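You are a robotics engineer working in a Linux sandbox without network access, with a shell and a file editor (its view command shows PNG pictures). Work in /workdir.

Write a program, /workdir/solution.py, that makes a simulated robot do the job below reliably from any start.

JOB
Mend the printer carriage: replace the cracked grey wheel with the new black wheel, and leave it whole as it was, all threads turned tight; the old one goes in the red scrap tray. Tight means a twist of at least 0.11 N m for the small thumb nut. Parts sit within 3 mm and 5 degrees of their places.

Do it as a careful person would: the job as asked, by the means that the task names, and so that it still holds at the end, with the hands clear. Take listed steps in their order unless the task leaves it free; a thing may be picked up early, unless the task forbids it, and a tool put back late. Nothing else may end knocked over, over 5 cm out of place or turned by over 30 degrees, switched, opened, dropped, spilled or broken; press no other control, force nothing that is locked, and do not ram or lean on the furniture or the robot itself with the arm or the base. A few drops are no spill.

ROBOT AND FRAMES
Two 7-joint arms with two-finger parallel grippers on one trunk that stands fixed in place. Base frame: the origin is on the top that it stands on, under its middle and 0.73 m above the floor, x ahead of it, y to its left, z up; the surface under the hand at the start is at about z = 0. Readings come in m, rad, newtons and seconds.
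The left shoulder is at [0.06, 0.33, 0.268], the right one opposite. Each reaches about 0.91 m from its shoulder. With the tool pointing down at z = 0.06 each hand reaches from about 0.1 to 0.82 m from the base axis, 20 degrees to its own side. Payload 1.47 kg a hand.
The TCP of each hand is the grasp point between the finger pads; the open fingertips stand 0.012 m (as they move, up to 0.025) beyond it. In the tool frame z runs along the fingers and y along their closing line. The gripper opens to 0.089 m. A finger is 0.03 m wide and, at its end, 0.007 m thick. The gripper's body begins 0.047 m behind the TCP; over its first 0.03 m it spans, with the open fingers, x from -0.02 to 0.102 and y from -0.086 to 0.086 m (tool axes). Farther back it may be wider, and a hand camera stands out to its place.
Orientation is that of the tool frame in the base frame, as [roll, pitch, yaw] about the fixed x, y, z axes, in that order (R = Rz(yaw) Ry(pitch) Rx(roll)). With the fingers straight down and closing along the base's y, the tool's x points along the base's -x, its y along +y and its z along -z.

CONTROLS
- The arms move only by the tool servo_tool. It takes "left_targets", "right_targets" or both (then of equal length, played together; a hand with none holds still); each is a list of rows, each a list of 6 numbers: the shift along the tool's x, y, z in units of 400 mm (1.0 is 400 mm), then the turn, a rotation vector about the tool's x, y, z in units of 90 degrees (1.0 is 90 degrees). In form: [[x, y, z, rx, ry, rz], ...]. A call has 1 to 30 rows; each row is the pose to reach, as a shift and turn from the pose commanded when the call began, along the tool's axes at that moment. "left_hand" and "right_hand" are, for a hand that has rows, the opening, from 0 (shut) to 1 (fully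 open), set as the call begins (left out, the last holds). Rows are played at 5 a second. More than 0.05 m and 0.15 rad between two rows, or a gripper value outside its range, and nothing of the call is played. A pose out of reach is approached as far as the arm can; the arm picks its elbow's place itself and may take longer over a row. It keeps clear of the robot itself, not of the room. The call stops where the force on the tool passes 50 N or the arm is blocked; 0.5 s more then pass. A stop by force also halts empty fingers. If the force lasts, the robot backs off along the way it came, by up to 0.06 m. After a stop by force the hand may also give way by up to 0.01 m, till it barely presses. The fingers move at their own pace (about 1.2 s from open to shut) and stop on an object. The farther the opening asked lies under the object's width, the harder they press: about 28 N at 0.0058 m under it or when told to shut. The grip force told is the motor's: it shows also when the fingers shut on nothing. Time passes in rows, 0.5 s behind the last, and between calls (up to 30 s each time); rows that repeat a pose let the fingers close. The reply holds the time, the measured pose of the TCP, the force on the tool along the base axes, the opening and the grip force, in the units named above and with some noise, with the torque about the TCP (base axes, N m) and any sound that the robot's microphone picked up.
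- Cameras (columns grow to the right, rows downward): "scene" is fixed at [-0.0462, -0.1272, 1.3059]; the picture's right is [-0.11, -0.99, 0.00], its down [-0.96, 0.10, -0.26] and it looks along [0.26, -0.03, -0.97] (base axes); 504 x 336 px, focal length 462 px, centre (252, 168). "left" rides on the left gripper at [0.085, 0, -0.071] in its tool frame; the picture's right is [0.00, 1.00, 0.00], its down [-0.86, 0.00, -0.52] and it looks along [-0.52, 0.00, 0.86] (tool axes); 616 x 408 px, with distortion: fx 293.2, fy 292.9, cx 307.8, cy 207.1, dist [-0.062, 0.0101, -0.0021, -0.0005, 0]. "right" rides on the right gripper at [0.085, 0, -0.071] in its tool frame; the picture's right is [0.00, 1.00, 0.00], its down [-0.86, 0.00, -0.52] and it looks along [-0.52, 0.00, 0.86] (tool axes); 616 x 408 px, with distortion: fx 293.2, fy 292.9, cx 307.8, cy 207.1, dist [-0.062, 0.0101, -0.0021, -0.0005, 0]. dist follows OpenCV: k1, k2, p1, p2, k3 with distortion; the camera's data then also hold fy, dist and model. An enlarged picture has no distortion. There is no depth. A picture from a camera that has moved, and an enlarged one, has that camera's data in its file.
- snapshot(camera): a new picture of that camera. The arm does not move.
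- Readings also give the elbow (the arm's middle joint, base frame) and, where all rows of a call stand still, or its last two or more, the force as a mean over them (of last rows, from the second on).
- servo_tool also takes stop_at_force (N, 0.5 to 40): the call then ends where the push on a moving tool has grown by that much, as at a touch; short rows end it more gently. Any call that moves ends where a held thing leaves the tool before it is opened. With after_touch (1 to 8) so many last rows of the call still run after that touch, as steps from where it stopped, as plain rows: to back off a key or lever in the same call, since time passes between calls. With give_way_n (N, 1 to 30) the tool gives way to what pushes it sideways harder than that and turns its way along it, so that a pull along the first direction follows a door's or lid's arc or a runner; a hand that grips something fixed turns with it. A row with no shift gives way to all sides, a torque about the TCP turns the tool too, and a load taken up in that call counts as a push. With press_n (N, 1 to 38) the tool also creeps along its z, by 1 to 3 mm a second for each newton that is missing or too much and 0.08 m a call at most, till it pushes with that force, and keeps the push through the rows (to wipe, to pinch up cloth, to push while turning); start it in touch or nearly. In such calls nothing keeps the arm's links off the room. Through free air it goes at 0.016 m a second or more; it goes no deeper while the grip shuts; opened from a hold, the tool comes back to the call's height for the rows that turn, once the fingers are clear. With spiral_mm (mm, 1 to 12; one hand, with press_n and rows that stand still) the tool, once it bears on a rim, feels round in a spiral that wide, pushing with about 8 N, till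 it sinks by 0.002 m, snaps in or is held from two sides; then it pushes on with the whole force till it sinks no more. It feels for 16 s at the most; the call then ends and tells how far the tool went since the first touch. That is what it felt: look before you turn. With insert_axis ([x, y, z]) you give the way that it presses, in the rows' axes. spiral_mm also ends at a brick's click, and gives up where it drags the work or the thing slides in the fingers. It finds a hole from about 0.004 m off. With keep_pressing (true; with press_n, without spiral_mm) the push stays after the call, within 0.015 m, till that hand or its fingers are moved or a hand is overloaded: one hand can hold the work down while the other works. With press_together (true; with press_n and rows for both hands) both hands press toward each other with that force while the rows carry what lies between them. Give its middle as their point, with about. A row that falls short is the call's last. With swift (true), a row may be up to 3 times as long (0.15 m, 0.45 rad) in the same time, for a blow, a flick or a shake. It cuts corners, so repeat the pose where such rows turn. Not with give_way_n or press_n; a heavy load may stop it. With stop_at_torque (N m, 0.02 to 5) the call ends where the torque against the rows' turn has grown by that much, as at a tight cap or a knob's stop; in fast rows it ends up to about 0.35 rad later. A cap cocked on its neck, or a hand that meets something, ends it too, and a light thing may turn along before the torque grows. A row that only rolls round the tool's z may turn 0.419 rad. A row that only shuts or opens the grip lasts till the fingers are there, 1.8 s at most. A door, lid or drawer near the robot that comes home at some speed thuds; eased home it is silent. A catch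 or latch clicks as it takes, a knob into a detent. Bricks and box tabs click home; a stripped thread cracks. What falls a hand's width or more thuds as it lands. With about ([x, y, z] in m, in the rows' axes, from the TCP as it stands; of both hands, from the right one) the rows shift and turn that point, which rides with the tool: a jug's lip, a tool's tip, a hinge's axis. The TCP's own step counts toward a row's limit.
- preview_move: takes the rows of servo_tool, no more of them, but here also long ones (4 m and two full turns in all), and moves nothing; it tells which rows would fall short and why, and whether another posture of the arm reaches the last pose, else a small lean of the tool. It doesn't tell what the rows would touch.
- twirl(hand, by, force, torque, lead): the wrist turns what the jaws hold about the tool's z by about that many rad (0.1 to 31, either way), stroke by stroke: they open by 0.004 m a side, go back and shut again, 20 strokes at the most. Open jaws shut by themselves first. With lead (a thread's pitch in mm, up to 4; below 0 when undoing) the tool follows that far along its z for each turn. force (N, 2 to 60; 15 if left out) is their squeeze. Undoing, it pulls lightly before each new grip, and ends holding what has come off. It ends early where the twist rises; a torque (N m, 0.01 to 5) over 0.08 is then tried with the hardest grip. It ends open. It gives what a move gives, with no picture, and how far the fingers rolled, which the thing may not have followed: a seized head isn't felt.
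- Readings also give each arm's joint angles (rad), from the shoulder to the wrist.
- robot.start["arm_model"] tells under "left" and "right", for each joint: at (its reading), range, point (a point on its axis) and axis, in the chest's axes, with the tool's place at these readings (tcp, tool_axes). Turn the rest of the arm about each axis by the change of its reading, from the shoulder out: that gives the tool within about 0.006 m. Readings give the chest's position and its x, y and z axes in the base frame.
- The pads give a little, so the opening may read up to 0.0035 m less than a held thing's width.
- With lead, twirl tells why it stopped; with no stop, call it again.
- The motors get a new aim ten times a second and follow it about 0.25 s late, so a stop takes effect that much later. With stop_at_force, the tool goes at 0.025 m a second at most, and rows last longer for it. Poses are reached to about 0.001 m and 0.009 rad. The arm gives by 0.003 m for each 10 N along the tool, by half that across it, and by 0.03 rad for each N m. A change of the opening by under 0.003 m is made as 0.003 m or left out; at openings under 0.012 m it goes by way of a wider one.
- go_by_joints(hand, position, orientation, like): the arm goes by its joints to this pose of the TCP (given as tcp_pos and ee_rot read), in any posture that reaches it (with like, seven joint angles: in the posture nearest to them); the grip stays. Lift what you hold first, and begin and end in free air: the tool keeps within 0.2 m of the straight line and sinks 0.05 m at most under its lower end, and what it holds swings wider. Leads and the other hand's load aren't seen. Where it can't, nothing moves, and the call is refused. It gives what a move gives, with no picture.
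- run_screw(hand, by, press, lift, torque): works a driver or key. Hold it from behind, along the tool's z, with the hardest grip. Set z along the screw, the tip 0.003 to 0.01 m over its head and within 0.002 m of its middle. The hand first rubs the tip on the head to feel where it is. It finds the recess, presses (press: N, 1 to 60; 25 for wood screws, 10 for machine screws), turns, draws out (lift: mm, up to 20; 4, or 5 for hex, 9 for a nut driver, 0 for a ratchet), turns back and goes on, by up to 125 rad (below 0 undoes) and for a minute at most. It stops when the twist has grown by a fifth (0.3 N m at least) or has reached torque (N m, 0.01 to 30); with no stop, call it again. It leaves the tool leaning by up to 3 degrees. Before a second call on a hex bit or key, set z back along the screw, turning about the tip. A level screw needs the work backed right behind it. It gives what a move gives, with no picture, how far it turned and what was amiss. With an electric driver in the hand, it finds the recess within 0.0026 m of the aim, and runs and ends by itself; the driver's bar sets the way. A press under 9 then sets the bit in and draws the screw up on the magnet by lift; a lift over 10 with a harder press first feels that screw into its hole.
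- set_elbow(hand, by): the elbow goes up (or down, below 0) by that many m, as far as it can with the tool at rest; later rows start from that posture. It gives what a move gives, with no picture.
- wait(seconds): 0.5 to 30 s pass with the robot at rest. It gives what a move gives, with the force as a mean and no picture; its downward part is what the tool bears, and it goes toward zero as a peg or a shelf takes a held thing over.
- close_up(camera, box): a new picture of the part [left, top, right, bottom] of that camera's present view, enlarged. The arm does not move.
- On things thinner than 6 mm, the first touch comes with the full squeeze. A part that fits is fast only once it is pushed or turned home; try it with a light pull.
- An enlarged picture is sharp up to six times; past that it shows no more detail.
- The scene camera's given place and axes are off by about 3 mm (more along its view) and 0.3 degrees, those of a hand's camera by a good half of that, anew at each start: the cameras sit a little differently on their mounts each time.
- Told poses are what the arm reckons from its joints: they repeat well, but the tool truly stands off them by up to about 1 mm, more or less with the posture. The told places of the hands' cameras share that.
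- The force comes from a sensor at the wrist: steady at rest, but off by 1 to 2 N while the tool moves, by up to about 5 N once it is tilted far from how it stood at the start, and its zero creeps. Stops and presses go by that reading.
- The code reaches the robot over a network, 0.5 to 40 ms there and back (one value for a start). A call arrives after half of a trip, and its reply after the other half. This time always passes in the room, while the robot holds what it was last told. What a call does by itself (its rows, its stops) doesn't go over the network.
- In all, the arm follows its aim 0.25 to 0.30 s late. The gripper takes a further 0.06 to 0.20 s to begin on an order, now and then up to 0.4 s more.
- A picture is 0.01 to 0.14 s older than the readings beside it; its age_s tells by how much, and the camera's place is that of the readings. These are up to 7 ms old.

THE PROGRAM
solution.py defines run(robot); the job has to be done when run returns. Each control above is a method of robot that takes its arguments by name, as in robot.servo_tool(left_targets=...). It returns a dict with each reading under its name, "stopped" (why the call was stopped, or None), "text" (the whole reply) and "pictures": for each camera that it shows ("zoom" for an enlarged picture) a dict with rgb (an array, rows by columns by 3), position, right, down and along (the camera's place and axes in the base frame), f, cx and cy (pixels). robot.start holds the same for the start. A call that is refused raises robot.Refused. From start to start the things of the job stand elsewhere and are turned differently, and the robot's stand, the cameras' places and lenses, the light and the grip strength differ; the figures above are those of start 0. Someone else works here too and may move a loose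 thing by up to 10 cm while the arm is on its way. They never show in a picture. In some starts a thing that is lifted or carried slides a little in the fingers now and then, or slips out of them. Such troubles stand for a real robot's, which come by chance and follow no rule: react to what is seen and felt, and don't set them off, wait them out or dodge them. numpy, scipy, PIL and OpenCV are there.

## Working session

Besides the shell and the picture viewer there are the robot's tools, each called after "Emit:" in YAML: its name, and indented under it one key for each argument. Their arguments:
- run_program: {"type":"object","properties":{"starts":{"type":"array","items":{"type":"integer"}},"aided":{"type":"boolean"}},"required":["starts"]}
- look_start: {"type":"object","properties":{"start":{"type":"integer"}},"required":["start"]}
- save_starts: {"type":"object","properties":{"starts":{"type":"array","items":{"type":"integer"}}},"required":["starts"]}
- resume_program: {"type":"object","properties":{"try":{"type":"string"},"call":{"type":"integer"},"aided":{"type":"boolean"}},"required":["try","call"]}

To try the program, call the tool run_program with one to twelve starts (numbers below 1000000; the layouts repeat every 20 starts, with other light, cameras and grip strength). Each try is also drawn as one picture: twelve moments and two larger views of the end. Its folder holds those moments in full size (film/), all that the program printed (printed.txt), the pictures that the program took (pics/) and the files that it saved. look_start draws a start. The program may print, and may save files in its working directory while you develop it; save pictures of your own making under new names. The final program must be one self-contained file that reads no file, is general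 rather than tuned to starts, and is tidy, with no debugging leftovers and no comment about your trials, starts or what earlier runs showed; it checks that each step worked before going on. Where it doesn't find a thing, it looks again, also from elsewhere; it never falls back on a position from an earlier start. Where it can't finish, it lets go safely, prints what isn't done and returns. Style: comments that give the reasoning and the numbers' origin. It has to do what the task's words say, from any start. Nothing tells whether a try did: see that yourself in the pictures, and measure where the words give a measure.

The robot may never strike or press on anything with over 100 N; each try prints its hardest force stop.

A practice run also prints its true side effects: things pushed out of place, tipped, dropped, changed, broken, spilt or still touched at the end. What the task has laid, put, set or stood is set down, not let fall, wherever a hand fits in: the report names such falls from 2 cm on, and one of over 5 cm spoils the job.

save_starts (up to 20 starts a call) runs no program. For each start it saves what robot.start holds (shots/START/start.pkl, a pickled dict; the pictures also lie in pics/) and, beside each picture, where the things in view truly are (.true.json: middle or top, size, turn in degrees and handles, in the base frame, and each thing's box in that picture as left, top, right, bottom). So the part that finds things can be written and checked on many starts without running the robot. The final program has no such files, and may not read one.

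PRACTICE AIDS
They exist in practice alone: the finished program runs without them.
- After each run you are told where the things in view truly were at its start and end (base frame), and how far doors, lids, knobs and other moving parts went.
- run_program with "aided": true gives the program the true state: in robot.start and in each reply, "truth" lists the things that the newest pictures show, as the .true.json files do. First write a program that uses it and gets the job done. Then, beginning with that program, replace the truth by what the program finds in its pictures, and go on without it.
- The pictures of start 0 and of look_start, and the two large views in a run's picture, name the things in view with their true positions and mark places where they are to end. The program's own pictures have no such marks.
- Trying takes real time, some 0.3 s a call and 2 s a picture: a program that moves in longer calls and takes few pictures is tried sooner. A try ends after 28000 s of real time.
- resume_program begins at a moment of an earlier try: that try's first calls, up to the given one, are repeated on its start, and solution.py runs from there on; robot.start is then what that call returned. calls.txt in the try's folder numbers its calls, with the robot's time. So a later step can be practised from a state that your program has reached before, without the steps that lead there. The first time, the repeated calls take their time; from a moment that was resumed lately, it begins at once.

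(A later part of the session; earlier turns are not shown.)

```bash
cd /workdir; cat src/c_room.py src/g_arm.py
```

```text
# ----------------------------------------------------------------------------
# Clearances: the hand as boxes, the arm as balls, the room as a distance field
# ----------------------------------------------------------------------------

FULL_OPEN = 0.089
MAP_LOW, MAP_CELL, MAP_SHAPE = np.array([-0.05, -0.65, 0.0]), 0.01, (85, 130, 36)


def tip_length(width):
    """How far the fingertips stand beyond the TCP: they swing back as the gripper opens."""
    return float(np.interp(width, [0.04, 0.062, 0.08, FULL_OPEN], [0.025, 0.021, 0.0155, 0.012]))


@functools.lru_cache(None)
def hand_shape(width):
    """The hand's boxes (low and high corner, tool frame) and points on their faces; sizes as seen from the side."""
    half, knuckle, tip = width / 2, 0.064 + 0.25 * width, tip_length(width)
    boxes = np.array([
        ((-0.015, half, -0.005), (0.015, half + 0.010, tip)),         # finger ends
        ((-0.015, -half - 0.010, -0.005), (0.015, -half, tip)),
        ((-0.016, half, -0.030), (0.016, half + 0.022, -0.005)),      # finger roots
        ((-0.016, -half - 0.022, -0.030), (0.016, -half, -0.005)),
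        ((-0.012, -knuckle, -0.085), (0.012, knuckle, -0.034)),       # knuckles
        ((-0.028, -0.055, -0.080), (0.028, 0.055, -0.042)),           # body
        ((-0.038, -0.055, -0.180), (0.038, 0.055, -0.080)),
        ((-0.056, -0.022, -0.118), (-0.030, 0.022, -0.082)),          # box on its back
        ((0.030, -0.008, -0.125), (0.085, 0.008, -0.088)),            # camera stalk
        ((0.072, -0.015, -0.100), (0.104, 0.015, -0.070))])           # camera
    points = []
    for low, high in boxes:
        ticks = [np.linspace(a, b, int(np.ceil((b - a) / 0.016)) + 1) for a, b in zip(low, high)]
        lattice = np.array(list(itertools.product(*ticks)))
        points.append(lattice[((lattice == low) | (lattice == high)).any(1)])
    return boxes, np.vstack(points)


def box_gap(points, low, high):
    """Distance from points to a box along the axes, below 0 inside."""
    out = np.maximum(low - points, points - high)
    return np.linalg.norm(np.maximum(out, 0), axis=-1) + np.minimum(out.max(-1), 0)


def rod_gap(points, a, b, radius):
    a, b = np.asarray(a, float), np.asarray(b, float)
    along = np.clip((points - a) @ (b - a) / ((b - a) @ (b - a)), 0, 1)
    return np.linalg.norm(points - a - along[:, None] * (b - a), axis=1) - radius


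def ball_gap(points, centres, radii):
    return (cdist(points, centres) - radii).min(1)


class Stance:
    """The space that an arm takes up at given joint angles and opening."""

    def __init__(self, kinematics, joints, width):
        self.joints = np.array(joints)
        self.position, self.frame, at_joint, axes = kinematics.forward(joints)
        self.boxes, local = hand_shape(round(float(width), 3))
        self.points = self.position + local @ self.frame.T
        self.fingers = local[:, 2] > -0.02
        # The links are 0.1 m thick; the shoulder, elbow and wrist housings bulge along their axes.
        shoulder, elbow, wrist, behind = at_joint[1], at_joint[3], at_joint[5], -self.frame[:, 2]
        upper = at_joint[2] - shoulder
        bend = wrist + axes[4] * ((elbow - wrist) @ axes[4])
        trunk = [(at(shoulder, z), 0.052) for z in np.arange(0.02, shoulder[2], 0.035)]
        trunk += [(shoulder + k * upper + side * axes[1], 0.055) for k in (0, 0.2, 0.4) for side in (-0.065, 0, 0.065)]
        trunk += [(shoulder + k * upper, 0.055) for k in (0.6, 0.8)]
        limb = [(elbow + side * axes[3], 0.055) for side in (-0.055, 0.055)]
        limb += [(bend + k * (wrist - bend), 0.06) for k in np.linspace(0, 0.85, 7)]
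        limb += [(wrist + side * axes[5], 0.047) for side in (-0.04, 0.04)]
        limb += [(self.position + k * behind, 0.046) for k in (0.18, 0.21, 0.24, 0.27)]
        self.centres, self.radii = (np.array(x) for x in zip(*trunk, *limb))
        self.trunk = len(trunk)

    def gap_to(self, points):
        """Distance from points to this arm and its hand."""
        local = (points - self.position) @ self.frame
        to_hand = box_gap(local[:, None], self.boxes[:, 0], self.boxes[:, 1]).min(1)
        return np.minimum(to_hand, ball_gap(points, self.centres, self.radii))

    def gap_to_arm(self, other):
        hand = other.gap_to(self.points).min()
        if hand < 0.03:
            hand = min(hand, self.gap_to(other.points).min())
        return min(hand, (other.gap_to(self.centres) - self.radii).min())

    def gap_to_self(self):
        """From the hand and its wrist to the column and the upper arm."""
        centres, radii = self.centres[:self.trunk], self.radii[:self.trunk]
        return min(ball_gap(self.points, centres, radii).min(),
                   (ball_gap(self.centres[-6:], centres, radii) - self.radii[-6:]).min())


class Room:
    """What the arms keep clear of: the top, the robot's mast, a height map, and the job's things as boxes."""

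    def __init__(self, heights, things):
        self.heights, self.things = heights, things
        empty = (np.arange(MAP_SHAPE[2]) + 0.5) * MAP_CELL > heights[..., None]
        empty[0, 0, 0] = False  # a distance field needs one filled cell
        outside, inside = (ndimage.distance_transform_edt(cells) - 0.5 for cells in (empty, ~empty))
        self.field = np.where(empty, outside, -inside) * MAP_CELL

    def mapped_gap(self, points):
        cells = (points - MAP_LOW) / MAP_CELL - 0.5
        beyond = np.linalg.norm(cells - np.clip(cells, 0, np.array(MAP_SHAPE) - 1), axis=1) * MAP_CELL
        return ndimage.map_coordinates(self.field, cells.T, order=1, mode="nearest") + beyond / 2

    def allow_for(self, middle, radius):
        """The map is drawn wide. Round a part that lies within its margin, takes back what the part takes up."""
        lacking = radius + 0.002 - self.mapped_gap(middle[None])[0]
        if lacking > 0:
            cells = MAP_LOW + (np.moveaxis(np.indices(MAP_SHAPE), 0, -1) + 0.5) * MAP_CELL
            self.field += lacking * ramp(np.linalg.norm(cells - middle, axis=-1), 0.14, 0.08)

    def gap_to(self, points, skip=()):
        gaps = [self.mapped_gap(points),
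                # The mast between the arms: its foot, its flat head and the pole that leans back from it.
                np.maximum(np.hypot(points[:, 0], points[:, 1]) - 0.052, points[:, 2] - 0.09),
                box_gap(points, np.array([-0.13, -0.026, 0.085]), np.array([0.076, 0.026, 0.109])),
                rod_gap(points, (-0.005, 0, 0.11), (-0.20, 0, 0.70), 0.028)]
        gaps += [thing.gap_to(points) for thing in self.things if thing.pose is not None and thing not in skip]
        return np.min(gaps, axis=0)

    def gap(self, stance, skip=()):
        """The least clearance of an arm. Its fingers may come down to the top; nothing else may."""
        centres, radii = stance.centres[stance.trunk:], stance.radii[stance.trunk:]
        return min(self.gap_to(stance.points, skip).min(), (self.gap_to(centres) - radii).min(),
                   stance.points[~stance.fingers, 2].min(), (centres[:, 2] - radii).min(), stance.gap_to_self())

# ----------------------------------------------------------------------------
# An arm with its hand and camera
# ----------------------------------------------------------------------------

ROLL_LIMIT = 2.8  # joint 7 ends at 3.05 rad, and the arm swings its elbow before it gets there
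LEAST_GAP = 0.004
SQUEEZE = 0.006   # an opening this far under a thing's width gives the full 28 N
CARRY_Z = 0.145   # with the TCP this high, a held part passes 0.02 m over the nuts
HIGH_Z = 0.36     # and from here, a move by the joints that sinks 0.05 m still clears the leaflets


class Stuck(Exception):
    """A step can't be done as planned."""


class Arm:
    def __init__(self, robot, name, readings):
        self.robot, self.name, self.readings = robot, name, readings  # both arms share the readings
        self.kinematics = Kinematics(robot.start, name)
        self.side = 1 if name == "left" else -1
        self.rest_joints = self.kinematics.inverse(at((0.33, 0.49 * self.side), HIGH_Z), tool_frame(self.side * np.pi / 2))
        self.other = self.room = None
        self.load = self.grasp = None  # the thing it holds, and that thing's origin and axes in the tool frame
        self.span = 0.0                # how wide that thing is between the jaws
        self.mount_error, self.table_z, self.calibrated = np.zeros(6), 0.0, False
        self.lens = View(robot.start["pictures"][name], self.position, self.frame, ())
        self.aim = self.position, self.frame  # the commanded pose, which rows count from

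    position = property(lambda self: np.array(self.readings[self.name + "_tcp_pos"], float))
    frame = property(lambda self: Rotation.from_euler("xyz", self.readings[self.name + "_ee_rot"]).as_matrix())
    joints = property(lambda self: np.array(self.readings[self.name + "_joint angles"], float))
    width = property(lambda self: float(self.readings[self.name + "_width"]))

    def call(self, control, **arguments):
        try:
            reply = getattr(self.robot, control)(**arguments)
        except self.robot.Refused as refusal:
            raise Stuck(f"the robot refused a move: {refusal}") from None
        self.readings.update(reply)
        return reply

    def aimed(self, position, frame, stopped):
        """Keeps track of the commanded pose.

        The joints move in steps, which scatter the tool by 0.3 mm round its aim; making up for each reading would
        double that. So a reading only pulls the reckoned aim a little, unless it is far off or the call was stopped.
        """
        shift, turn = self.position - position, Rotation.from_matrix(self.frame @ frame.T).as_rotvec()
        share = 1.0 if stopped or np.linalg.norm(shift) > 0.0015 or np.linalg.norm(turn) > 0.02 else 0.3
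        self.aim = position + share * shift, rot(share * turn) @ frame

    # ---- camera

    def view(self, picture, past_load):
        hiders = list(hand_shape(round(self.width, 3))[0][:6])
        if not past_load:  # of the hand, only the fingers come between the camera and its load, and they are 0.012 m thick
            hiders = [((-0.016, y, -0.03), (0.016, y + 0.012, 0.025)) for y in (self.width / 2, -self.width / 2 - 0.012)]
        elif self.load:
            origin, axes = self.grasp
            for corners in (origin + self.load.corners() @ axes.T).reshape(-1, 8, 3):
                hiders.append((corners.min(0) - 0.002, corners.max(0) + 0.002))
        return View(picture, self.position, self.frame, hiders).mounted(self.mount_error)

    def snapshot(self):
        return self.view(self.call("snapshot", camera=self.name)["pictures"][self.name], True)

    def close_up(self, model, pose, margin, past_load=True):
        """An enlarged picture of where a model's outline should be, and `margin` m round it."""
        lens, local = self.lens, (placed(pose, model.outline[:, 0]) - self.position) @ self.frame
        points = lens.position + local @ lens.frame.T
        pixels, size = lens.project(points), np.array([lens.width, lens.height])
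        pad = margin * lens.focal[0] / np.linalg.norm(points - lens.origin, axis=1).min()
        # Past six times the picture gets no sharper.
        half = size / 2 * np.clip(((np.ptp(pixels, axis=0) + 2 * pad) / size).max(), 1 / 6, 1)
        middle = np.clip((pixels.min(0) + pixels.max(0)) / 2, half, size - half)
        box = [int(round(edge)) for edge in (*(middle - half), *(middle + half))]
        return self.view(self.call("close_up", camera=self.name, box=box)["pictures"]["zoom"], past_load)

    # ---- plain moves

    def rows(self, steps, width=None, **options):
        """Plays rows of (shift in m, turn in rad), in the tool's axes. Tells whether the call was stopped."""
        options[self.name + "_targets"] = (np.array(steps, float) / ([0.4] * 3 + [np.pi / 2] * 3)).tolist()
        if width is not None:
            options[self.name + "_hand"] = float(np.clip(width / FULL_OPEN, 0, 1))
        stopped, (position, frame) = bool(self.call("servo_tool", **options)["stopped"]), self.aim
        if np.any(steps):
            self.aimed(position + frame @ steps[-1][:3], frame @ rot(steps[-1][3:]), stopped)
        # A held thing keeps the jaws within 0.0035 m of its width; empty jaws go on to the opening asked.
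        if self.load and self.width < self.span - 0.0045:
            thing, self.load = self.load, None
            thing.last_seen = self.position[:2]
            raise Stuck(f"the {thing.name} slipped out of the fingers")
        return stopped

    def grip(self, width):
        self.rows([np.zeros(6)], width)

    def bearing(self):
        """The upward force on the tool, as a mean at rest."""
        self.rows([np.zeros(6)] * 3)
        return self.readings.get(self.name + "_mean force", self.readings[self.name + "_wrist_force"])[2]

    def follow(self, poses, width=None, **options):
        """Plays poses as rows, twenty to a call so that no call turns the tool by half a turn."""
        for first in range(0, len(poses), 20):
            position, frame = self.aim
            steps = [np.r_[(p - position) @ frame, Rotation.from_matrix(frame.T @ f).as_rotvec()]
                     for p, f in poses[first:first + 20]]
            if self.rows(steps, width, **options):
                return True
        return False

    def move(self, position, frame=None, width=None, step=0.03, **options):
        """A short straight move that has to go through."""
        frame = self.aim[1] if frame is None else frame
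        if self.follow(line(*self.aim, position, frame, step), width, **options):
            raise Stuck(f"the {self.name} hand met something")

    def shift(self, by, **options):
        self.move(self.aim[0] + by, **options)

    def settle(self, position, frame, width=None, **options):
        """Goes to a pose, and again if it is off by more than the joints' steps account for."""
        for _ in range(3):
            self.move(position, frame, width, **options)
            if np.linalg.norm(self.position - position) < 0.0008 and np.abs(self.frame - frame).max() < 0.009:
                return

    def feel_down(self, depth, force=4.0):
        """Goes down till it touches, and tells whether it did. At 6 mm a second, the late stop adds about 5 N."""
        here, frame = self.aim
        return self.follow(line(here, frame, here - depth * UP, frame, 0.0012), stop_at_force=force)

    def roll(self, angle, width=None, sink=0.0, lead=0.0, step=0.4, **options):
        """Sets the jaws, gives them 0.6 s, and rolls; the tool goes down by `sink` first, and then by `lead` a rad."""
        angles = np.linspace(0, angle, int(np.ceil(abs(angle) / step)) + 1)[1:]
        waiting = [np.zeros(6)] * (0 if width is None else 3) + [[0, 0, sink, 0, 0, 0]] * (sink != 0)
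        return self.rows(waiting + [[0, 0, sink + lead * a, 0, 0, a] for a in angles], width, **options)

    def twirl(self, by, force, torque):
        """Turns the nut between the jaws by one short stroke, with the hardest grip if it is stiff."""
        reply = self.call("twirl", hand=self.name, by=by, force=force, torque=torque, lead=float(np.copysign(1000 * PITCH, by)))
        self.aim = self.position, self.frame
        return reply["text"]

    def load_pose(self, grasp=None):
        origin, axes = grasp or self.grasp
        axes = self.frame @ axes
        lean = swing(UP, axes[:, 2])
        return np.r_[self.position + self.frame @ origin, lean[:2], yaw_of(rot(lean).T @ axes)]

    def carry(self, thing, pose):
        """Notes that the hand holds a thing, and how."""
        self.load, self.grasp = thing, grasp_of(pose, self.position, self.frame)
        thing.pose = thing.foot = None

    # ---- moves that are checked against the room

    def stance(self, joints=None, width=None):
        return Stance(self.kinematics, self.joints if joints is None else joints, self.width if width is None else width)

    def gap(self, joints, other, width=None, skip=()):
        stance = self.stance(joints, width)
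        return min(self.room.gap(stance, skip), stance.gap_to_arm(other))

    def clear_poses(self, poses, width, skip=(), rise=0.045):
        """The tool poses that are clear, also `rise` farther back, with the other arm at rest; roomy and near ones first."""
        found, other = [], self.other.stance(self.other.rest_joints)
        for position, frame in poses:
            low = self.kinematics.inverse(position, frame)
            high = None if low is None else self.kinematics.inverse(position - rise * frame[:, 2], frame, low)
            if high is None or max(abs(low[6]), abs(high[6])) > ROLL_LIMIT:
                continue
            gap = min(self.gap(joints, other, width, skip) for joints in (low, high))
            if gap >= LEAST_GAP:
                merit = min(gap, 0.02) - 0.001 * abs(high[6] - self.joints[6]) - 0.0005 * abs(high[6])
                found.append((merit, (position, frame)))
        return [pose for _, pose in sorted(found, key=lambda item: -item[0])]

    def path_gap(self, poses, joints, other, width, skip=()):
        least = np.inf
        for position, frame in poses:
            ahead = self.kinematics.inverse(position, frame, joints)
            if ahead is None or abs(ahead[6] - joints[6]) > 1.0 or abs(ahead[6]) > max(3.0, abs(joints[6]) + 0.02):
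                return -1.0
            joints, least = ahead, min(least, self.gap(ahead, other, width, skip))
            if least < 0:
                break
        return least

    def way_to(self, position, frame, width, skip):
        """Up, across and down: at the lowest level that keeps 0.012 m clear, else the clearest way, else None."""
        (here, facing), other, best = self.aim, self.other.stance(), (0.001, None)
        goal = self.kinematics.inverse(position, frame, self.joints)
        if goal is None or self.gap(goal, other, width, skip) < 0.001:
            return None
        # A way that begins or ends in a tight spot can't be asked to be any clearer than that.
        enough = min(0.012, *(self.gap(joints, other, width, skip) - 0.001 for joints in (self.joints, goal)))
        far = np.linalg.norm((position - here)[:2]) > 0.02
        low = max(here[2], position[2], CARRY_Z if far else 0.0)
        levels = [low] + [z for z in (0.2, 0.26, 0.34) if z > low + 0.01]
        for detour, level, long_way in itertools.product((False, True), levels, (False, True)):
            stops = [(here, facing), (at(here, level), facing), (at(position, level), frame), (position, frame)]
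            if detour:  # round the mast and the arm's own column, by way of the open middle
                stops.insert(2, (at((0.33, (here[1] + position[1]) / 2), level), facing))
            legs = [line(*a, *b, 0.035, long_way and b[1] is not a[1]) for a, b in zip(stops, stops[1:])
                    if np.linalg.norm(a[0] - b[0]) > 0.002 or a[1] is not b[1]]
            gap = self.path_gap(sum(legs, []), self.joints, other, width, skip)
            if gap > best[0]:
                best = (gap, legs)
                if gap >= enough:
                    break
        return best[1]

    def travel(self, goals, width=None, skip=()):
        """Goes to the first of the tool poses that has a clear way. Tells whether there was one."""
        width = None if self.load else width
        for position, frame in goals:
            if self.position[2] > 0.3 and np.linalg.norm((position - self.position)[:2]) > 0.15:
                # Over long ways the servo lets the elbow stray, so come in by the joints.
                over = self.kinematics.inverse(at(position, HIGH_Z), frame)
                self.jump([] if over is None else [[over]])
            legs = self.way_to(position, frame, max(self.width, width or 0), skip)
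            if legs is None:
                continue
            for leg in legs:
                careful = {"stop_at_force": 8} if leg[-1][0][2] < 0.12 else {}
                if self.follow(leg, width, **careful):
                    raise Stuck(f"the {self.name} hand met something on its way")
            return True
        return False

    def hover(self, xy, z, yaws=ALL_ROUND):
        """Goes where its camera looks down on a place: right over it if there is room, else beside it or higher."""
        def goals():
            for level, beside in itertools.product((z, (z + HIGH_Z) / 2, HIGH_Z), (0.0, 0.08, -0.05)):
                poses = [(at(xy, level) - beside * frame[:, 0], frame) for frame in map(tool_frame, yaws)]
                yield from self.clear_poses(poses, FULL_OPEN, rise=0.0)[:2]

        return self.travel(goals(), FULL_OPEN)

    def jump(self, ways):
        """Goes by the joints along the clearest of the ways (lists of joint angles). Tells whether it got there."""
        other = self.other.stance()

        def clearance(way):
            return min(self.gap(a + (b - a) * k, other) for a, b in zip([self.joints, *way], way)
                       for k in np.linspace(0, 1, int(np.abs(b - a).max() / 0.08) + 2)[1:])

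        gaps = [min(clearance(way), 0.03) for way in ways]
        if max(gaps, default=0) < 0.002:
            return False
        for joints in ways[int(np.argmax(gaps))]:
            position, frame = self.kinematics.forward(joints)[:2]
            try:
                stopped = self.call("go_by_joints", hand=self.name, position=position.tolist(), like=joints.tolist(),
                                    orientation=Rotation.from_matrix(frame).as_euler("xyz").tolist())["stopped"]
            except Stuck:  # close to the other arm, the robot's own planner may find no way
                return False
            self.aimed(position, frame, stopped)
            if stopped:
                raise Stuck(f"the {self.name} arm met something on its way")
        return True

    def stops_above(self, joints):
        """Lists of postures that may lie between a low posture and the rest posture."""
        position, frame = self.kinematics.forward(joints)[:2]
        lifted = [self.kinematics.inverse(at(position, z) - back * frame[:, 2], frame, joints)
                  for z in (0.2, 0.33) for back in (0.0, 0.06) if z > position[2]]
        lifted = [[j] for j in lifted if j is not None and abs(j[6] - joints[6]) < 1.0]
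        middle = self.kinematics.inverse(at((0.33, 0.2 * self.side), HIGH_Z + 0.05), tool_frame(self.side * np.pi / 2))
        return lifted + [[]] + [stops + [middle] for stops in lifted + [[]]]

    def rest(self):
        """Goes to its own side, high up: by the joints, if need be after a first leg by rows. Tells whether it is there."""
        def jump():
            return self.jump([stops + [self.rest_joints] for stops in self.stops_above(self.joints)])

        if np.abs(self.joints - self.rest_joints).max() < 0.15 or jump():
            return True
        here, frame = self.aim
        aside = [at(here + k * (self.kinematics.forward(self.rest_joints)[0] - here), z) for k in (0.6, 0.3, 0) for z in (0.29, 0.22)]
        return any(self.travel([(position, frame)]) and jump() for position in aside)


def swing(a, b):
    """The shortest turn from one direction to another."""
    axis = np.cross(a, b)
    return axis * np.arctan2(np.linalg.norm(axis), a @ b) / max(np.linalg.norm(axis), 1e-9)


def line(position, frame, to_position, to_frame, step, long_way=False):
    """Poses along a straight move, `step` m and 0.13 rad apart at most; `long_way` rolls the other way round."""
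    lean = swing(frame[:, 2], to_frame[:, 2])
    roll = yaw_of((rot(lean) @ frame).T @ to_frame)
    if long_way:
        roll -= np.copysign(2 * np.pi, roll)
    count = max(np.linalg.norm(to_position - position) / step, np.hypot(np.linalg.norm(lean), roll) / 0.13, 1)
    return [(position + (to_position - position) * k, rot(lean * k) @ frame @ rot_z(roll * k))
            for k in np.linspace(0, 1, int(np.ceil(count)) + 1)[1:]]
```

```bash
cd /workdir; cat src/h_plan.py src/i_bench.py
```

```text
# ----------------------------------------------------------------------------
# Who holds, who turns, and from where
# ----------------------------------------------------------------------------

GRIP_RISE = TIP_ABOVE + tip_length(2 * NUT_RADIUS)  # the TCP over the underside of a nut that it holds
NUT_OPEN = 0.032
ROLLS = np.linspace(-ROLL_LIMIT, ROLL_LIMIT, 39)
WRENCH_ROLL = 0.6  # a nut goes from snug to tight in 0.2 rad, so three times that is room enough


def rolled_stances(kinematics, place, seed=None):
    """The arm gripping a nut over a place, at each of the ROLLS of its last joint, in the order of tightening."""
    joints = kinematics.inverse(at(place, NUT_SEAT + GRIP_RISE), tool_frame(0), seed)
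    if joints is None:
        return []
    return [Stance(kinematics, np.r_[joints[:6], kinematics.roll_sense * roll], NUT_OPEN) for roll in ROLLS]


def free_stroke(gaps):
    """The first and the last of the ROLLS in the longest stretch that keeps 0.01 m clear."""
    labels, count = ndimage.label(np.array(gaps) > 0.01)
    if not count:
        return 0, 0
    return tuple(np.flatnonzero(labels == np.argmax(np.bincount(labels)[1:]) + 1)[[0, -1]])


def hold_pose(pose, side, slope):
    """Where a hand pinches the deck's edges from one of its four sides, sloping down toward it, camera below.

    That way all of the hand stays behind its fingertips, and the other hand gets at every nut.
    """
    inward = rot_z(side * np.pi / 2)[:2, 0]
    depth, width = abs(inward) @ DECK_HALF, 2 * abs(inward[::-1]) @ DECK_HALF
    # The pads' upper corners overlap the deck by 0.012 m, at its height.
    ahead = tip_length(width) * np.cos(slope) + 0.015 * np.sin(slope)
    below = tip_length(width) * np.sin(slope) - 0.015 * np.cos(slope)
    position = placed(pose, at(DECK_MIDDLE - inward * (depth - 0.012 + ahead), DECK_Z + 0.001 + below))
    return position, tool_frame(pose[5] + side * np.pi / 2 + np.pi, slope - np.pi / 2), width


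def backed_off(position, frame):
    return position - 0.035 * frame[:, 2] + 0.02 * UP


def holding_stances(arm, carriage, pose):
    """(side, slope, stance, joints before it, clearance) for the postures in which an arm can hold the carriage."""
    room, kinematics = arm.room, arm.kinematics
    for side, slope in itertools.product(range(4), np.radians([42, 48])):
        position, frame, _ = hold_pose(pose, side, slope)
        if room.gap_to(position + hand_shape(FULL_OPEN)[1] @ frame.T, [carriage]).min() < LEAST_GAP:
            continue
        tried = []
        for swivel, flip in itertools.product((0.0, -0.8, 0.8), (0.0, -2.0, 2.0)):
            seed = kinematics.upright(position - 0.25 * frame[:, 2]) + [-swivel, 0, swivel, 0, flip, 0, 0]
            joints = kinematics.inverse(position, frame, seed)
            if joints is None or any(np.abs(joints - known).max() < 0.25 for known in tried):
                continue
            tried.append(joints)
            before = kinematics.inverse(backed_off(position, frame), frame, joints)
            # With joint 6 near 0, joints 5 and 7 line up, and small moves would swing the wrist about.
            if before is None or np.abs([joints[[4, 6]], before[[4, 6]]]).max() > ROLL_LIMIT or joints[5] < 0.25:
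                continue
            stance = Stance(kinematics, joints, FULL_OPEN)
            gap = min(room.gap(stance, [carriage]), room.gap(Stance(kinematics, before, FULL_OPEN), [carriage]))
            if gap >= LEAST_GAP:
                yield side, slope, stance, before, gap


def plan_holds(worker, carriage, pose):
    """The ways for one arm to wrench each nut of the carriage at this pose while the other arm holds it."""
    holds = list(holding_stances(worker.other, carriage, pose))
    over = [rolled_stances(worker.kinematics, placed(pose, at(xy, 0))) for xy in STUDS] if holds else [[]]
    if not all(over):
        return []
    alone = [[worker.room.gap(stance, [carriage]) for stance in row] for row in over]
    stroke = min(np.diff(ROLLS[list(free_stroke(row))])[0] for row in alone)
    window, plans = int(round(WRENCH_ROLL / (ROLLS[1] - ROLLS[0]))) + 1, []
    for side, slope, held, before, gap in holds if stroke > 1.5 else []:
        yaws = []
        # The links are only roughly known, and the arms pick their elbows' places, so keep the two well apart.
        links = min((cdist(row[0].centres, held.centres) - row[0].radii[:, None] - held.radii).min() for row in over)
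        for row, free in zip(over, alone):
            if min(gap, links - 0.015) < LEAST_GAP:
                break
            # The turning hand's camera has to point away from the holding hand.
            gaps = [min(g, s.gap_to_arm(held)) if s.frame[:, 0] @ held.frame[:, 2] > 0 else -1 for s, g in zip(row, free)]
            worst = ndimage.minimum_filter1d(np.array(gaps, float), window, mode="constant", cval=-1)
            best = np.argmax(np.minimum(worst, 0.03) - 0.0005 * np.abs(ROLLS))
            gap = min(gap, worst[best])
            yaws.append(yaw_of(row[best].frame) - pose[5])
        if len(yaws) == 3 and gap >= LEAST_GAP:
            merit = min(gap, 0.01) + 0.001 * stroke + 0.03 * min(links, 0.1)
            plans.append(SimpleNamespace(worker=worker, side=side, slope=slope, before=before, yaws=yaws, gap=gap, merit=merit))
    return plans


def nearby_poses(pose, step, turn_step):
    """Other poses for the carriage, up to four steps away and three round; the least change first."""
    middle, poses = placed(pose, at(DECK_MIDDLE, 0)), []
    for i, j, k in itertools.product(range(-4, 5), range(-4, 5), range(-3, 4)):
        place, yaw = middle + step * np.array([i, j, 0]), pose[5] + k * turn_step
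        change = np.hypot(i, j) + 0.7 * abs(k) + 0.1 * np.hypot(place[0] - 0.32, place[1])  # ties go to the open middle
        poses.append((change, upright_pose(place - rot_z(yaw) @ at(DECK_MIDDLE, 0), pose[2], yaw)))
    return [pose for _, pose in sorted(poses, key=lambda item: item[0])][1:]

# ----------------------------------------------------------------------------
# The bench: what is where, and how a hand gets to it
# ----------------------------------------------------------------------------

SEEN = 0.5  # share of an outline that has to lie on edges; shadows and glare take some of it


def disc_shapes(radius, height, outlines, barrels):
    """The boxes and the outline of a nut or a wheel, for the ways that it can lie."""
    return {"upright": ([((-radius, -radius, 0), (radius, radius, height))], Model(outlines)),
            "on its side": ([((-radius, -height / 2, 0), (radius, height / 2, 2 * radius))], SideModel(barrels))}


def wheel_shapes():
    return disc_shapes(WHEEL_RADIUS, WHEEL_HEIGHT, wheel_outlines(), [(WHEEL_RADIUS, -0.003, 0.003)])


def nut_shapes():
    half, shoulder = NUT_HEIGHT / 2, NUT_HEIGHT - BOSS_HEIGHT
    shapes = disc_shapes(NUT_RADIUS, NUT_HEIGHT, nut_outlines(),
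                         [(NUT_RADIUS, -half, shoulder - half), (BOSS_RADIUS, shoulder - half, half)])
    underside = [circle((0, 0), z, radius) for z, radius in ((shoulder, 0.0107), (NUT_HEIGHT, 0.0071), (NUT_HEIGHT, 0.00365))]
    return {**shapes, "upside down": (shapes["upright"][0], Model(underside))}


def plate_shapes():
    blocks = [((-0.0085, -0.0085, 0), (0.0085, 0.0345, PLATE_HEIGHT)), ((-0.037, 0.0345, 0), (0.037, 0.0515, PLATE_HEIGHT))]
    bosses = [circle(xy, PLATE_HEIGHT, radius) for xy in STUDS for radius in (0.004, 0.0057)]
    return {"upright": (blocks, Model(plate_outlines())),
            "upside down": (blocks, Model([polygon(PLATE_OUTLINE, PLATE_HEIGHT - BOSS_HEIGHT), *bosses]))}


def tray_blocks():
    (x, y), z, wall = TRAY_HALF, TRAY_HEIGHT, 0.003
    return [((-x, -y, 0), (x, y, 0)), ((-x, -y, 0), (wall - x, y, z)), ((x - wall, -y, 0), (x, y, z)),
            ((-x, -y, 0), (x, wall - y, z)), ((-x, y - wall, 0), (x, y, z))]


class Bench:
    def __init__(self, robot):
        readings = dict(robot.start)
        left, right = self.arms = [Arm(robot, name, readings) for name in ("left", "right")]
        left.other, right.other, self.arm = right, left, right  # self.arm is the one at work
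        self.feet = np.array([arm.kinematics.foot for arm in self.arms])
        # The carriage is pinched by its deck, between the nozzle and the two wheels that stand flush with its edges.
        body, nozzle = ((-0.040, -0.012, 0), (0.040, 0.055, 0.096)), ((-0.016, -0.040, 0), (0.016, -0.012, 0.050))
        self.carriage = Thing("carriage", "carriage", {"upright": ([body, nozzle], None)},
                              2 * DECK_HALF[0], (0, 0.006, DECK_Z - 0.004))
        self.tray = Thing("scrap tray", "tray", {"upright": (tray_blocks(), None)})
        # The plate is pinched by the T's stem, with the fingers just short of its bar.
        self.plate = Thing("back plate", "plate", plate_shapes(), PLATE_WIDTH, (0, 0.016, TIP_ABOVE), PLATE_SEAT)
        self.nuts = [Thing(f"thumb nut {stud + 1}", "nut", nut_shapes(), 2 * NUT_RADIUS, seat=NUT_SEAT, stud=stud)
                     for stud in range(3)]
        self.old, self.new = (Thing(kind, kind, wheel_shapes(), 2 * WHEEL_RADIUS, seat=WHEEL_SEAT)
                              for kind in ("grey wheel", "black wheel"))
        for part in (self.old, self.plate, *self.nuts):
            part.foot = part.seat
        self.things = [self.carriage, self.tray, self.new, self.old, self.plate, *self.nuts]
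        self.boards, self.bare, self.surveys = [], np.zeros(MAP_SHAPE[:2], bool), 0
        self.set_room(np.zeros(MAP_SHAPE[:2]))

    def set_room(self, heights):
        self.room = self.arms[0].room = self.arms[1].room = Room(heights, self.things)

    def employ(self, arm):
        """Makes an arm the one at work, with the other one out of its way."""
        if not arm.other.rest() and not (arm.rest() and arm.other.rest()):
            raise Stuck(f"the {arm.other.name} arm can't get out of the way")
        self.arm = arm

    def missing(self):
        return [thing for thing in self.things
                if thing.pose is None and thing.foot is None and not any(arm.load is thing for arm in self.arms)]

    def on_stud(self, part, foot=None):
        """A part's pose on the carriage."""
        pose = self.carriage.pose
        return np.r_[placed(pose, at(STUDS[part.stud], part.foot if foot is None else foot)), pose[3:]]

    # ---- seeing

    def carriage_models(self):
        """Its outline with the parts that are on it; then also with the missing ones, which may have fallen back on."""
        for fallen in [[]] + [[part] for part in self.missing() if part.seat and part.last_seen is not None]:
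            feet = {part: part.seat if part in fallen else part.foot for part in self.things}
            wheels = [stud != self.old.stud or bool(feet[self.old] or feet[self.new]) for stud in range(3)]
            yield carriage_model(wheels, bool(feet[self.plate]), [feet[nut] for nut in self.nuts])

    def see(self, thing, guess):
        """Looks for a thing up to 0.012 m from a pose, and sets or clears its pose. Returns the picture."""
        arm, thing.pose, thing.last_seen = self.arm, None, guess[:2]
        if thing is self.tray:  # it has no sharp edges, and there is room to spare in it
            view = arm.snapshot()
            thing.pose = next((pose for score, pose in likely_places("tray", [view], self.boards)
                               if score > 0.35 and same_place(pose, guess, 0.04, np.inf)), None)
            return view
        models = [thing.model]
        if thing is self.carriage:
            models, guess = list(self.carriage_models()), upright_pose(guess, arm.table_z, guess[5])
        view, turn = arm.close_up(models[0], guess, 0.016), 0.0 if thing.round else 0.3
        fits = [(*fit(view, model, guess, (0.01, 0.01, 0, 0, 0, turn), 0.012, turn), model) for model in models]
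        pose, support, thing.model = max(fits, key=lambda item: item[1])
        if support > SEEN:
            thing.pose = pose
        return view

    def see_on_stud(self, part):
        """Looks whether a part is on its stud, and how high. The carriage has to be in view."""
        arm, foot = self.arm, part.seat
        part.lay("upright")
        # Under the TCP the camera sees it at 30 degrees, so a part that sits high seems to lie off its stud.
        arm.travel([(at(self.on_stud(part, 0), arm.position[2]), arm.aim[1])])
        view = arm.close_up(part.model, self.on_stud(part, foot), 0.012)
        for reach in (0.004, 0.001):
            pose, support = fit(view, part.model, self.on_stud(part, foot), (0.002, 0.002, 0, 0, 0, 0), reach)
            sight, off = placed(pose, part.model.middle) - view.origin, (self.on_stud(part, foot) - pose)[:2]
            share = off @ sight[:2] / (sight[:2] @ sight[:2])
            foot += share * sight[2]
        there = support > SEEN and np.linalg.norm(off - share * sight[:2]) < 0.0015 and foot > part.seat - 0.003
        part.foot = foot if there else None

    def see_in_hand(self):
        """Finds how the load sits in the fingers now: it can only have slid along the pads and turned between them."""
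        arm, part = self.arm, self.arm.load
        guess, (origin, axes) = arm.load_pose(), arm.grasp
        view, pinch = arm.close_up(part.model, guess, 0.008, past_load=False), origin + axes @ part.pinch
        free, fits = (0.003, 0.003, 0.001, 0.05, 0.05, 0.0 if part.round else 0.02), []
        for drop, lean in itertools.product((0.0, 0.003, 0.006, -0.003), (0.0, 0.07, -0.07, 0.15, -0.15, 0.3, -0.3)):
            turn = rot([0, lean, 0])
            trial = arm.load_pose((pinch + turn @ (origin - pinch) + [0, 0, drop], turn @ axes))
            pose, support = fit(view, part.model, trial, free, 0.004)
            fits.append((support - 15 * np.linalg.norm((pose - guess)[:3]), support, pose))  # in doubt, it has stayed put
            if support > 0.8:
                break
        _, support, pose = max(fits, key=lambda item: item[0])
        if support > SEEN:
            arm.carry(part, pose)
        return support > SEEN

    # ---- finding

    def hover(self, xy, z, yaws=ALL_ROUND):
        """Brings a camera over a place: that of the arm at work if it gets there."""
        for arm in (self.arm, self.arm.other):
            self.employ(arm)
            if arm.hover(xy, z, yaws):
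                return True
        return False

    def inspect(self, thing, pose):
        """Looks from above whether a thing is at a place, and which way up."""
        thing.pose, thing.last_seen = None, pose[:2]
        if not self.hover(pose, 0.2):
            return
        if len(thing.shapes) == 1:
            self.see(thing, pose)
            return
        view, fits = self.arm.close_up(thing.shapes["upright"][1], pose, 0.016), []
        for lying in sorted(thing.shapes, reverse=True):  # the side comes last: it takes long, and is seldom needed
            thing.lay(lying)
            turn, yaws = 0.0 if thing.round else 0.3, [pose[5]]
            if lying == "on its side":
                yaws = ALL_ROUND[::2] if max(fits)[0] < 0.8 else []
            for yaw in yaws:
                found, support = fit(view, thing.model, np.r_[pose[:5], yaw], (0.01, 0.01, 0, 0, 0, turn), 0.012, turn)
                fits.append((support - 0.1 * (lying == "on its side"), lying, tuple(found)))  # of many tries, one fits by chance
        support, lying, found = max(fits)
        thing.lay(lying)
        thing.pose = np.array(found) if support > SEEN else None

    def try_places(self, thing, views):
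        """Takes a close look at the likeliest places of a thing in some pictures, till it is found."""
        kind = "open carriage" if thing is self.carriage and self.plate.foot is None else thing.kind
        others = [other for other in self.things if other.pose is not None and other is not self.tray]
        places = [pose for _, pose in likely_places(kind, views, self.boards)
                  if not on_robot(pose[None, :2], self.feet, 0.07)[0]
                  and all(other.gap_to(at(pose, 0.005)[None])[0] > 0 for other in others)]
        for pose in places[:6]:
            if self.tray.pose is not None and self.tray.gap_to(pose[None, :3])[0] < 0.001:
                pose[2] = TRAY_FLOOR
            self.inspect(thing, pose)
            if thing.pose is not None:
                return
        thing.last_seen = places[0][:2] if places else None

    def survey(self):
        """Each hand takes a row of pictures over its half of the bench; each survey takes another row."""
        x, sweeps = (0.33, 0.40, 0.27)[self.surveys % 3], []
        self.surveys += 1
        for arm in self.arms:
            self.employ(arm)
            if not arm.rest():
                raise Stuck(f"the {arm.name} arm can't get to its side of the bench")
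            sweeps.append([])
            for y in np.linspace(0.49, 0.04, 8):
                arm.move(at((x, y * arm.side), HIGH_Z), tool_frame(arm.side * np.pi / 2), step=0.04)
                sweeps[-1].append(arm.snapshot())
        views, points = sweeps[0] + sweeps[1], raised_points(sweeps, self.feet)
        self.boards = leaning_boards(points)
        self.bare |= bare_table(views, self.boards, self.feet, self.things)
        self.set_room(height_map(self.bare, points, self.boards))
        nearer = []
        for thing in self.missing():
            self.try_places(thing, views)
            nearer.append(self.arm.snapshot())  # from nearer, a soft shadow no longer looks like an edge
        self.bare |= bare_table(nearer or views, self.boards, self.feet, self.things)
        self.set_room(height_map(self.bare, points, self.boards))

    def find(self, thing):
        """Finds a thing that has been moved or dropped: on its stud, round where it last was, then anywhere."""
        arm = self.arm
        if thing in self.missing() and thing.seat and thing.last_seen is not None:
            self.look_at_carriage()
            if np.linalg.norm(self.on_stud(thing, 0)[:2] - thing.last_seen) < 0.03:
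                self.see_on_stud(thing)
        if thing in self.missing() and thing.last_seen is not None:
            near, views = thing.last_seen, []
            for quarter in range(3):  # from three sides, since the fingers and the carriage hide some of the table
                yaws = yaw_of(self.arm.frame) + (np.radians([100, -100, 60, -60]) if quarter else ALL_ROUND)
                if self.hover(near, 0.3, yaws):
                    views.append(self.arm.snapshot())
            if views:
                self.try_places(thing, views)
        for _ in range(2):
            if thing in self.missing():
                self.survey()
        self.employ(arm)
        if thing in self.missing():
            raise Stuck(f"the {thing.name} is nowhere to be seen")

    # ---- getting there

    def vantages(self, thing, position, frame):
        """Tool poses for the last look at a thing, before the tool goes to this pose."""
        if thing in (self.carriage, self.tray):  # big things have to lie clear of the fingers in the picture
            middle = placed(thing.pose, at(DECK_MIDDLE * (thing is self.carriage), 0))
            return [(middle - frame @ [beside, 0, back], frame) for back in (0.17, 0.21) for beside in (0.03, 0.0)]
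        # A hand that leans toward its camera sees at too flat an angle, so it looks before it leans.
        upright = [(at(position, z), tool_frame(yaw_of(frame))) for z in (0.1, 0.16, 0.22) if frame[2, 0] < -0.2]
        return upright + [(position - 0.06 * frame[:, 2], frame)]

    def approach(self, thing, poses, width):
        """Looks at a thing from near the first of poses() that has a clear way; returns that tool pose, corrected.

        If the thing isn't where it was, it is found again, and the poses are worked out anew.
        """
        for _ in range(4):
            self.find(thing) if thing.pose is None else None
            arm, planned = self.arm, thing.pose
            for position, frame in poses():
                if arm.travel(self.vantages(thing, position, frame), width):
                    break
            else:
                raise Stuck(f"the {arm.name} hand can't get at the {thing.name}")
            self.see(thing, planned)
            if thing is self.tray and thing.pose is not None:
                thing.pose[5] = planned[5] + wrap(2 * (thing.pose[5] - planned[5])) / 2  # its two ends are alike
            if thing.pose is not None and same_place(thing.pose, planned, 0.006, 0.12):
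                return tool_pose(thing.pose, grasp_of(planned, position, frame))
        raise Stuck(f"the {thing.name} doesn't stay where it is seen")

    def look_at_carriage(self):
        def poses():
            middle = placed(self.carriage.pose, at(DECK_MIDDLE, 0.17))
            return self.arm.clear_poses([(middle, tool_frame(yaw)) for yaw in ALL_ROUND], self.arm.width, rise=0.0)

        self.approach(self.carriage, poses, self.arm.width)

    def come_down(self, position, frame, thing, back=0.04):
        """To a pose at a thing: by a checked way to `back` behind it, and then along the fingers, gently."""
        arm, behind = self.arm, position - back * frame[:, 2]
        if not arm.travel([(behind, frame)], skip=[thing]):
            raise Stuck(f"the {arm.name} hand has no clear way down to the {thing.name}")
        arm.move(position - min(back, 0.004) * frame[:, 2], frame, stop_at_force=8)
        arm.settle(position, frame, stop_at_force=8)

    def calibrate(self):
        """Finds how the working arm's camera sits on its mount, from looks at the carriage at four rolls."""
        arm, carriage = self.arm, self.carriage
        if arm.calibrated:
            return
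        self.look_at_carriage()
        middle, first = placed(carriage.pose, at(DECK_MIDDLE, 0)), carriage.pose
        stances = rolled_stances(arm.kinematics, middle, arm.joints)
        views, poses = [], []
        # Two of the looks are from higher up and steeper, which tells a shift of the camera from a turn.
        for index, z, beside in ((3, 0.21, 0.07), (3, 0.15, 0), (13, 0.15, 0), (25, 0.15, 0), (35, 0.15, 0), (35, 0.21, 0.07)):
            frames = [stances[k].frame for k in (index, index + 3 * np.sign(19 - index))] if stances else []
            if arm.travel([(at(middle, z + up) - beside * f[:, 0], f) for up in (0, 0.05) for f in frames], FULL_OPEN):
                views.append(self.see(carriage, carriage.pose))
                if carriage.pose is None or not same_place(carriage.pose, first, 0.01, 0.04):
                    raise Stuck("the carriage was moved")
                poses.append(carriage.pose)
        if len(views) < 3:
            raise Stuck(f"the {arm.name} hand has no room to look at the carriage from all sides")
        arm.mount_error, pose = calibrate(views, carriage.model, poses)
        arm.table_z, arm.calibrated = pose[2], True
        self.see(carriage, pose)
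```

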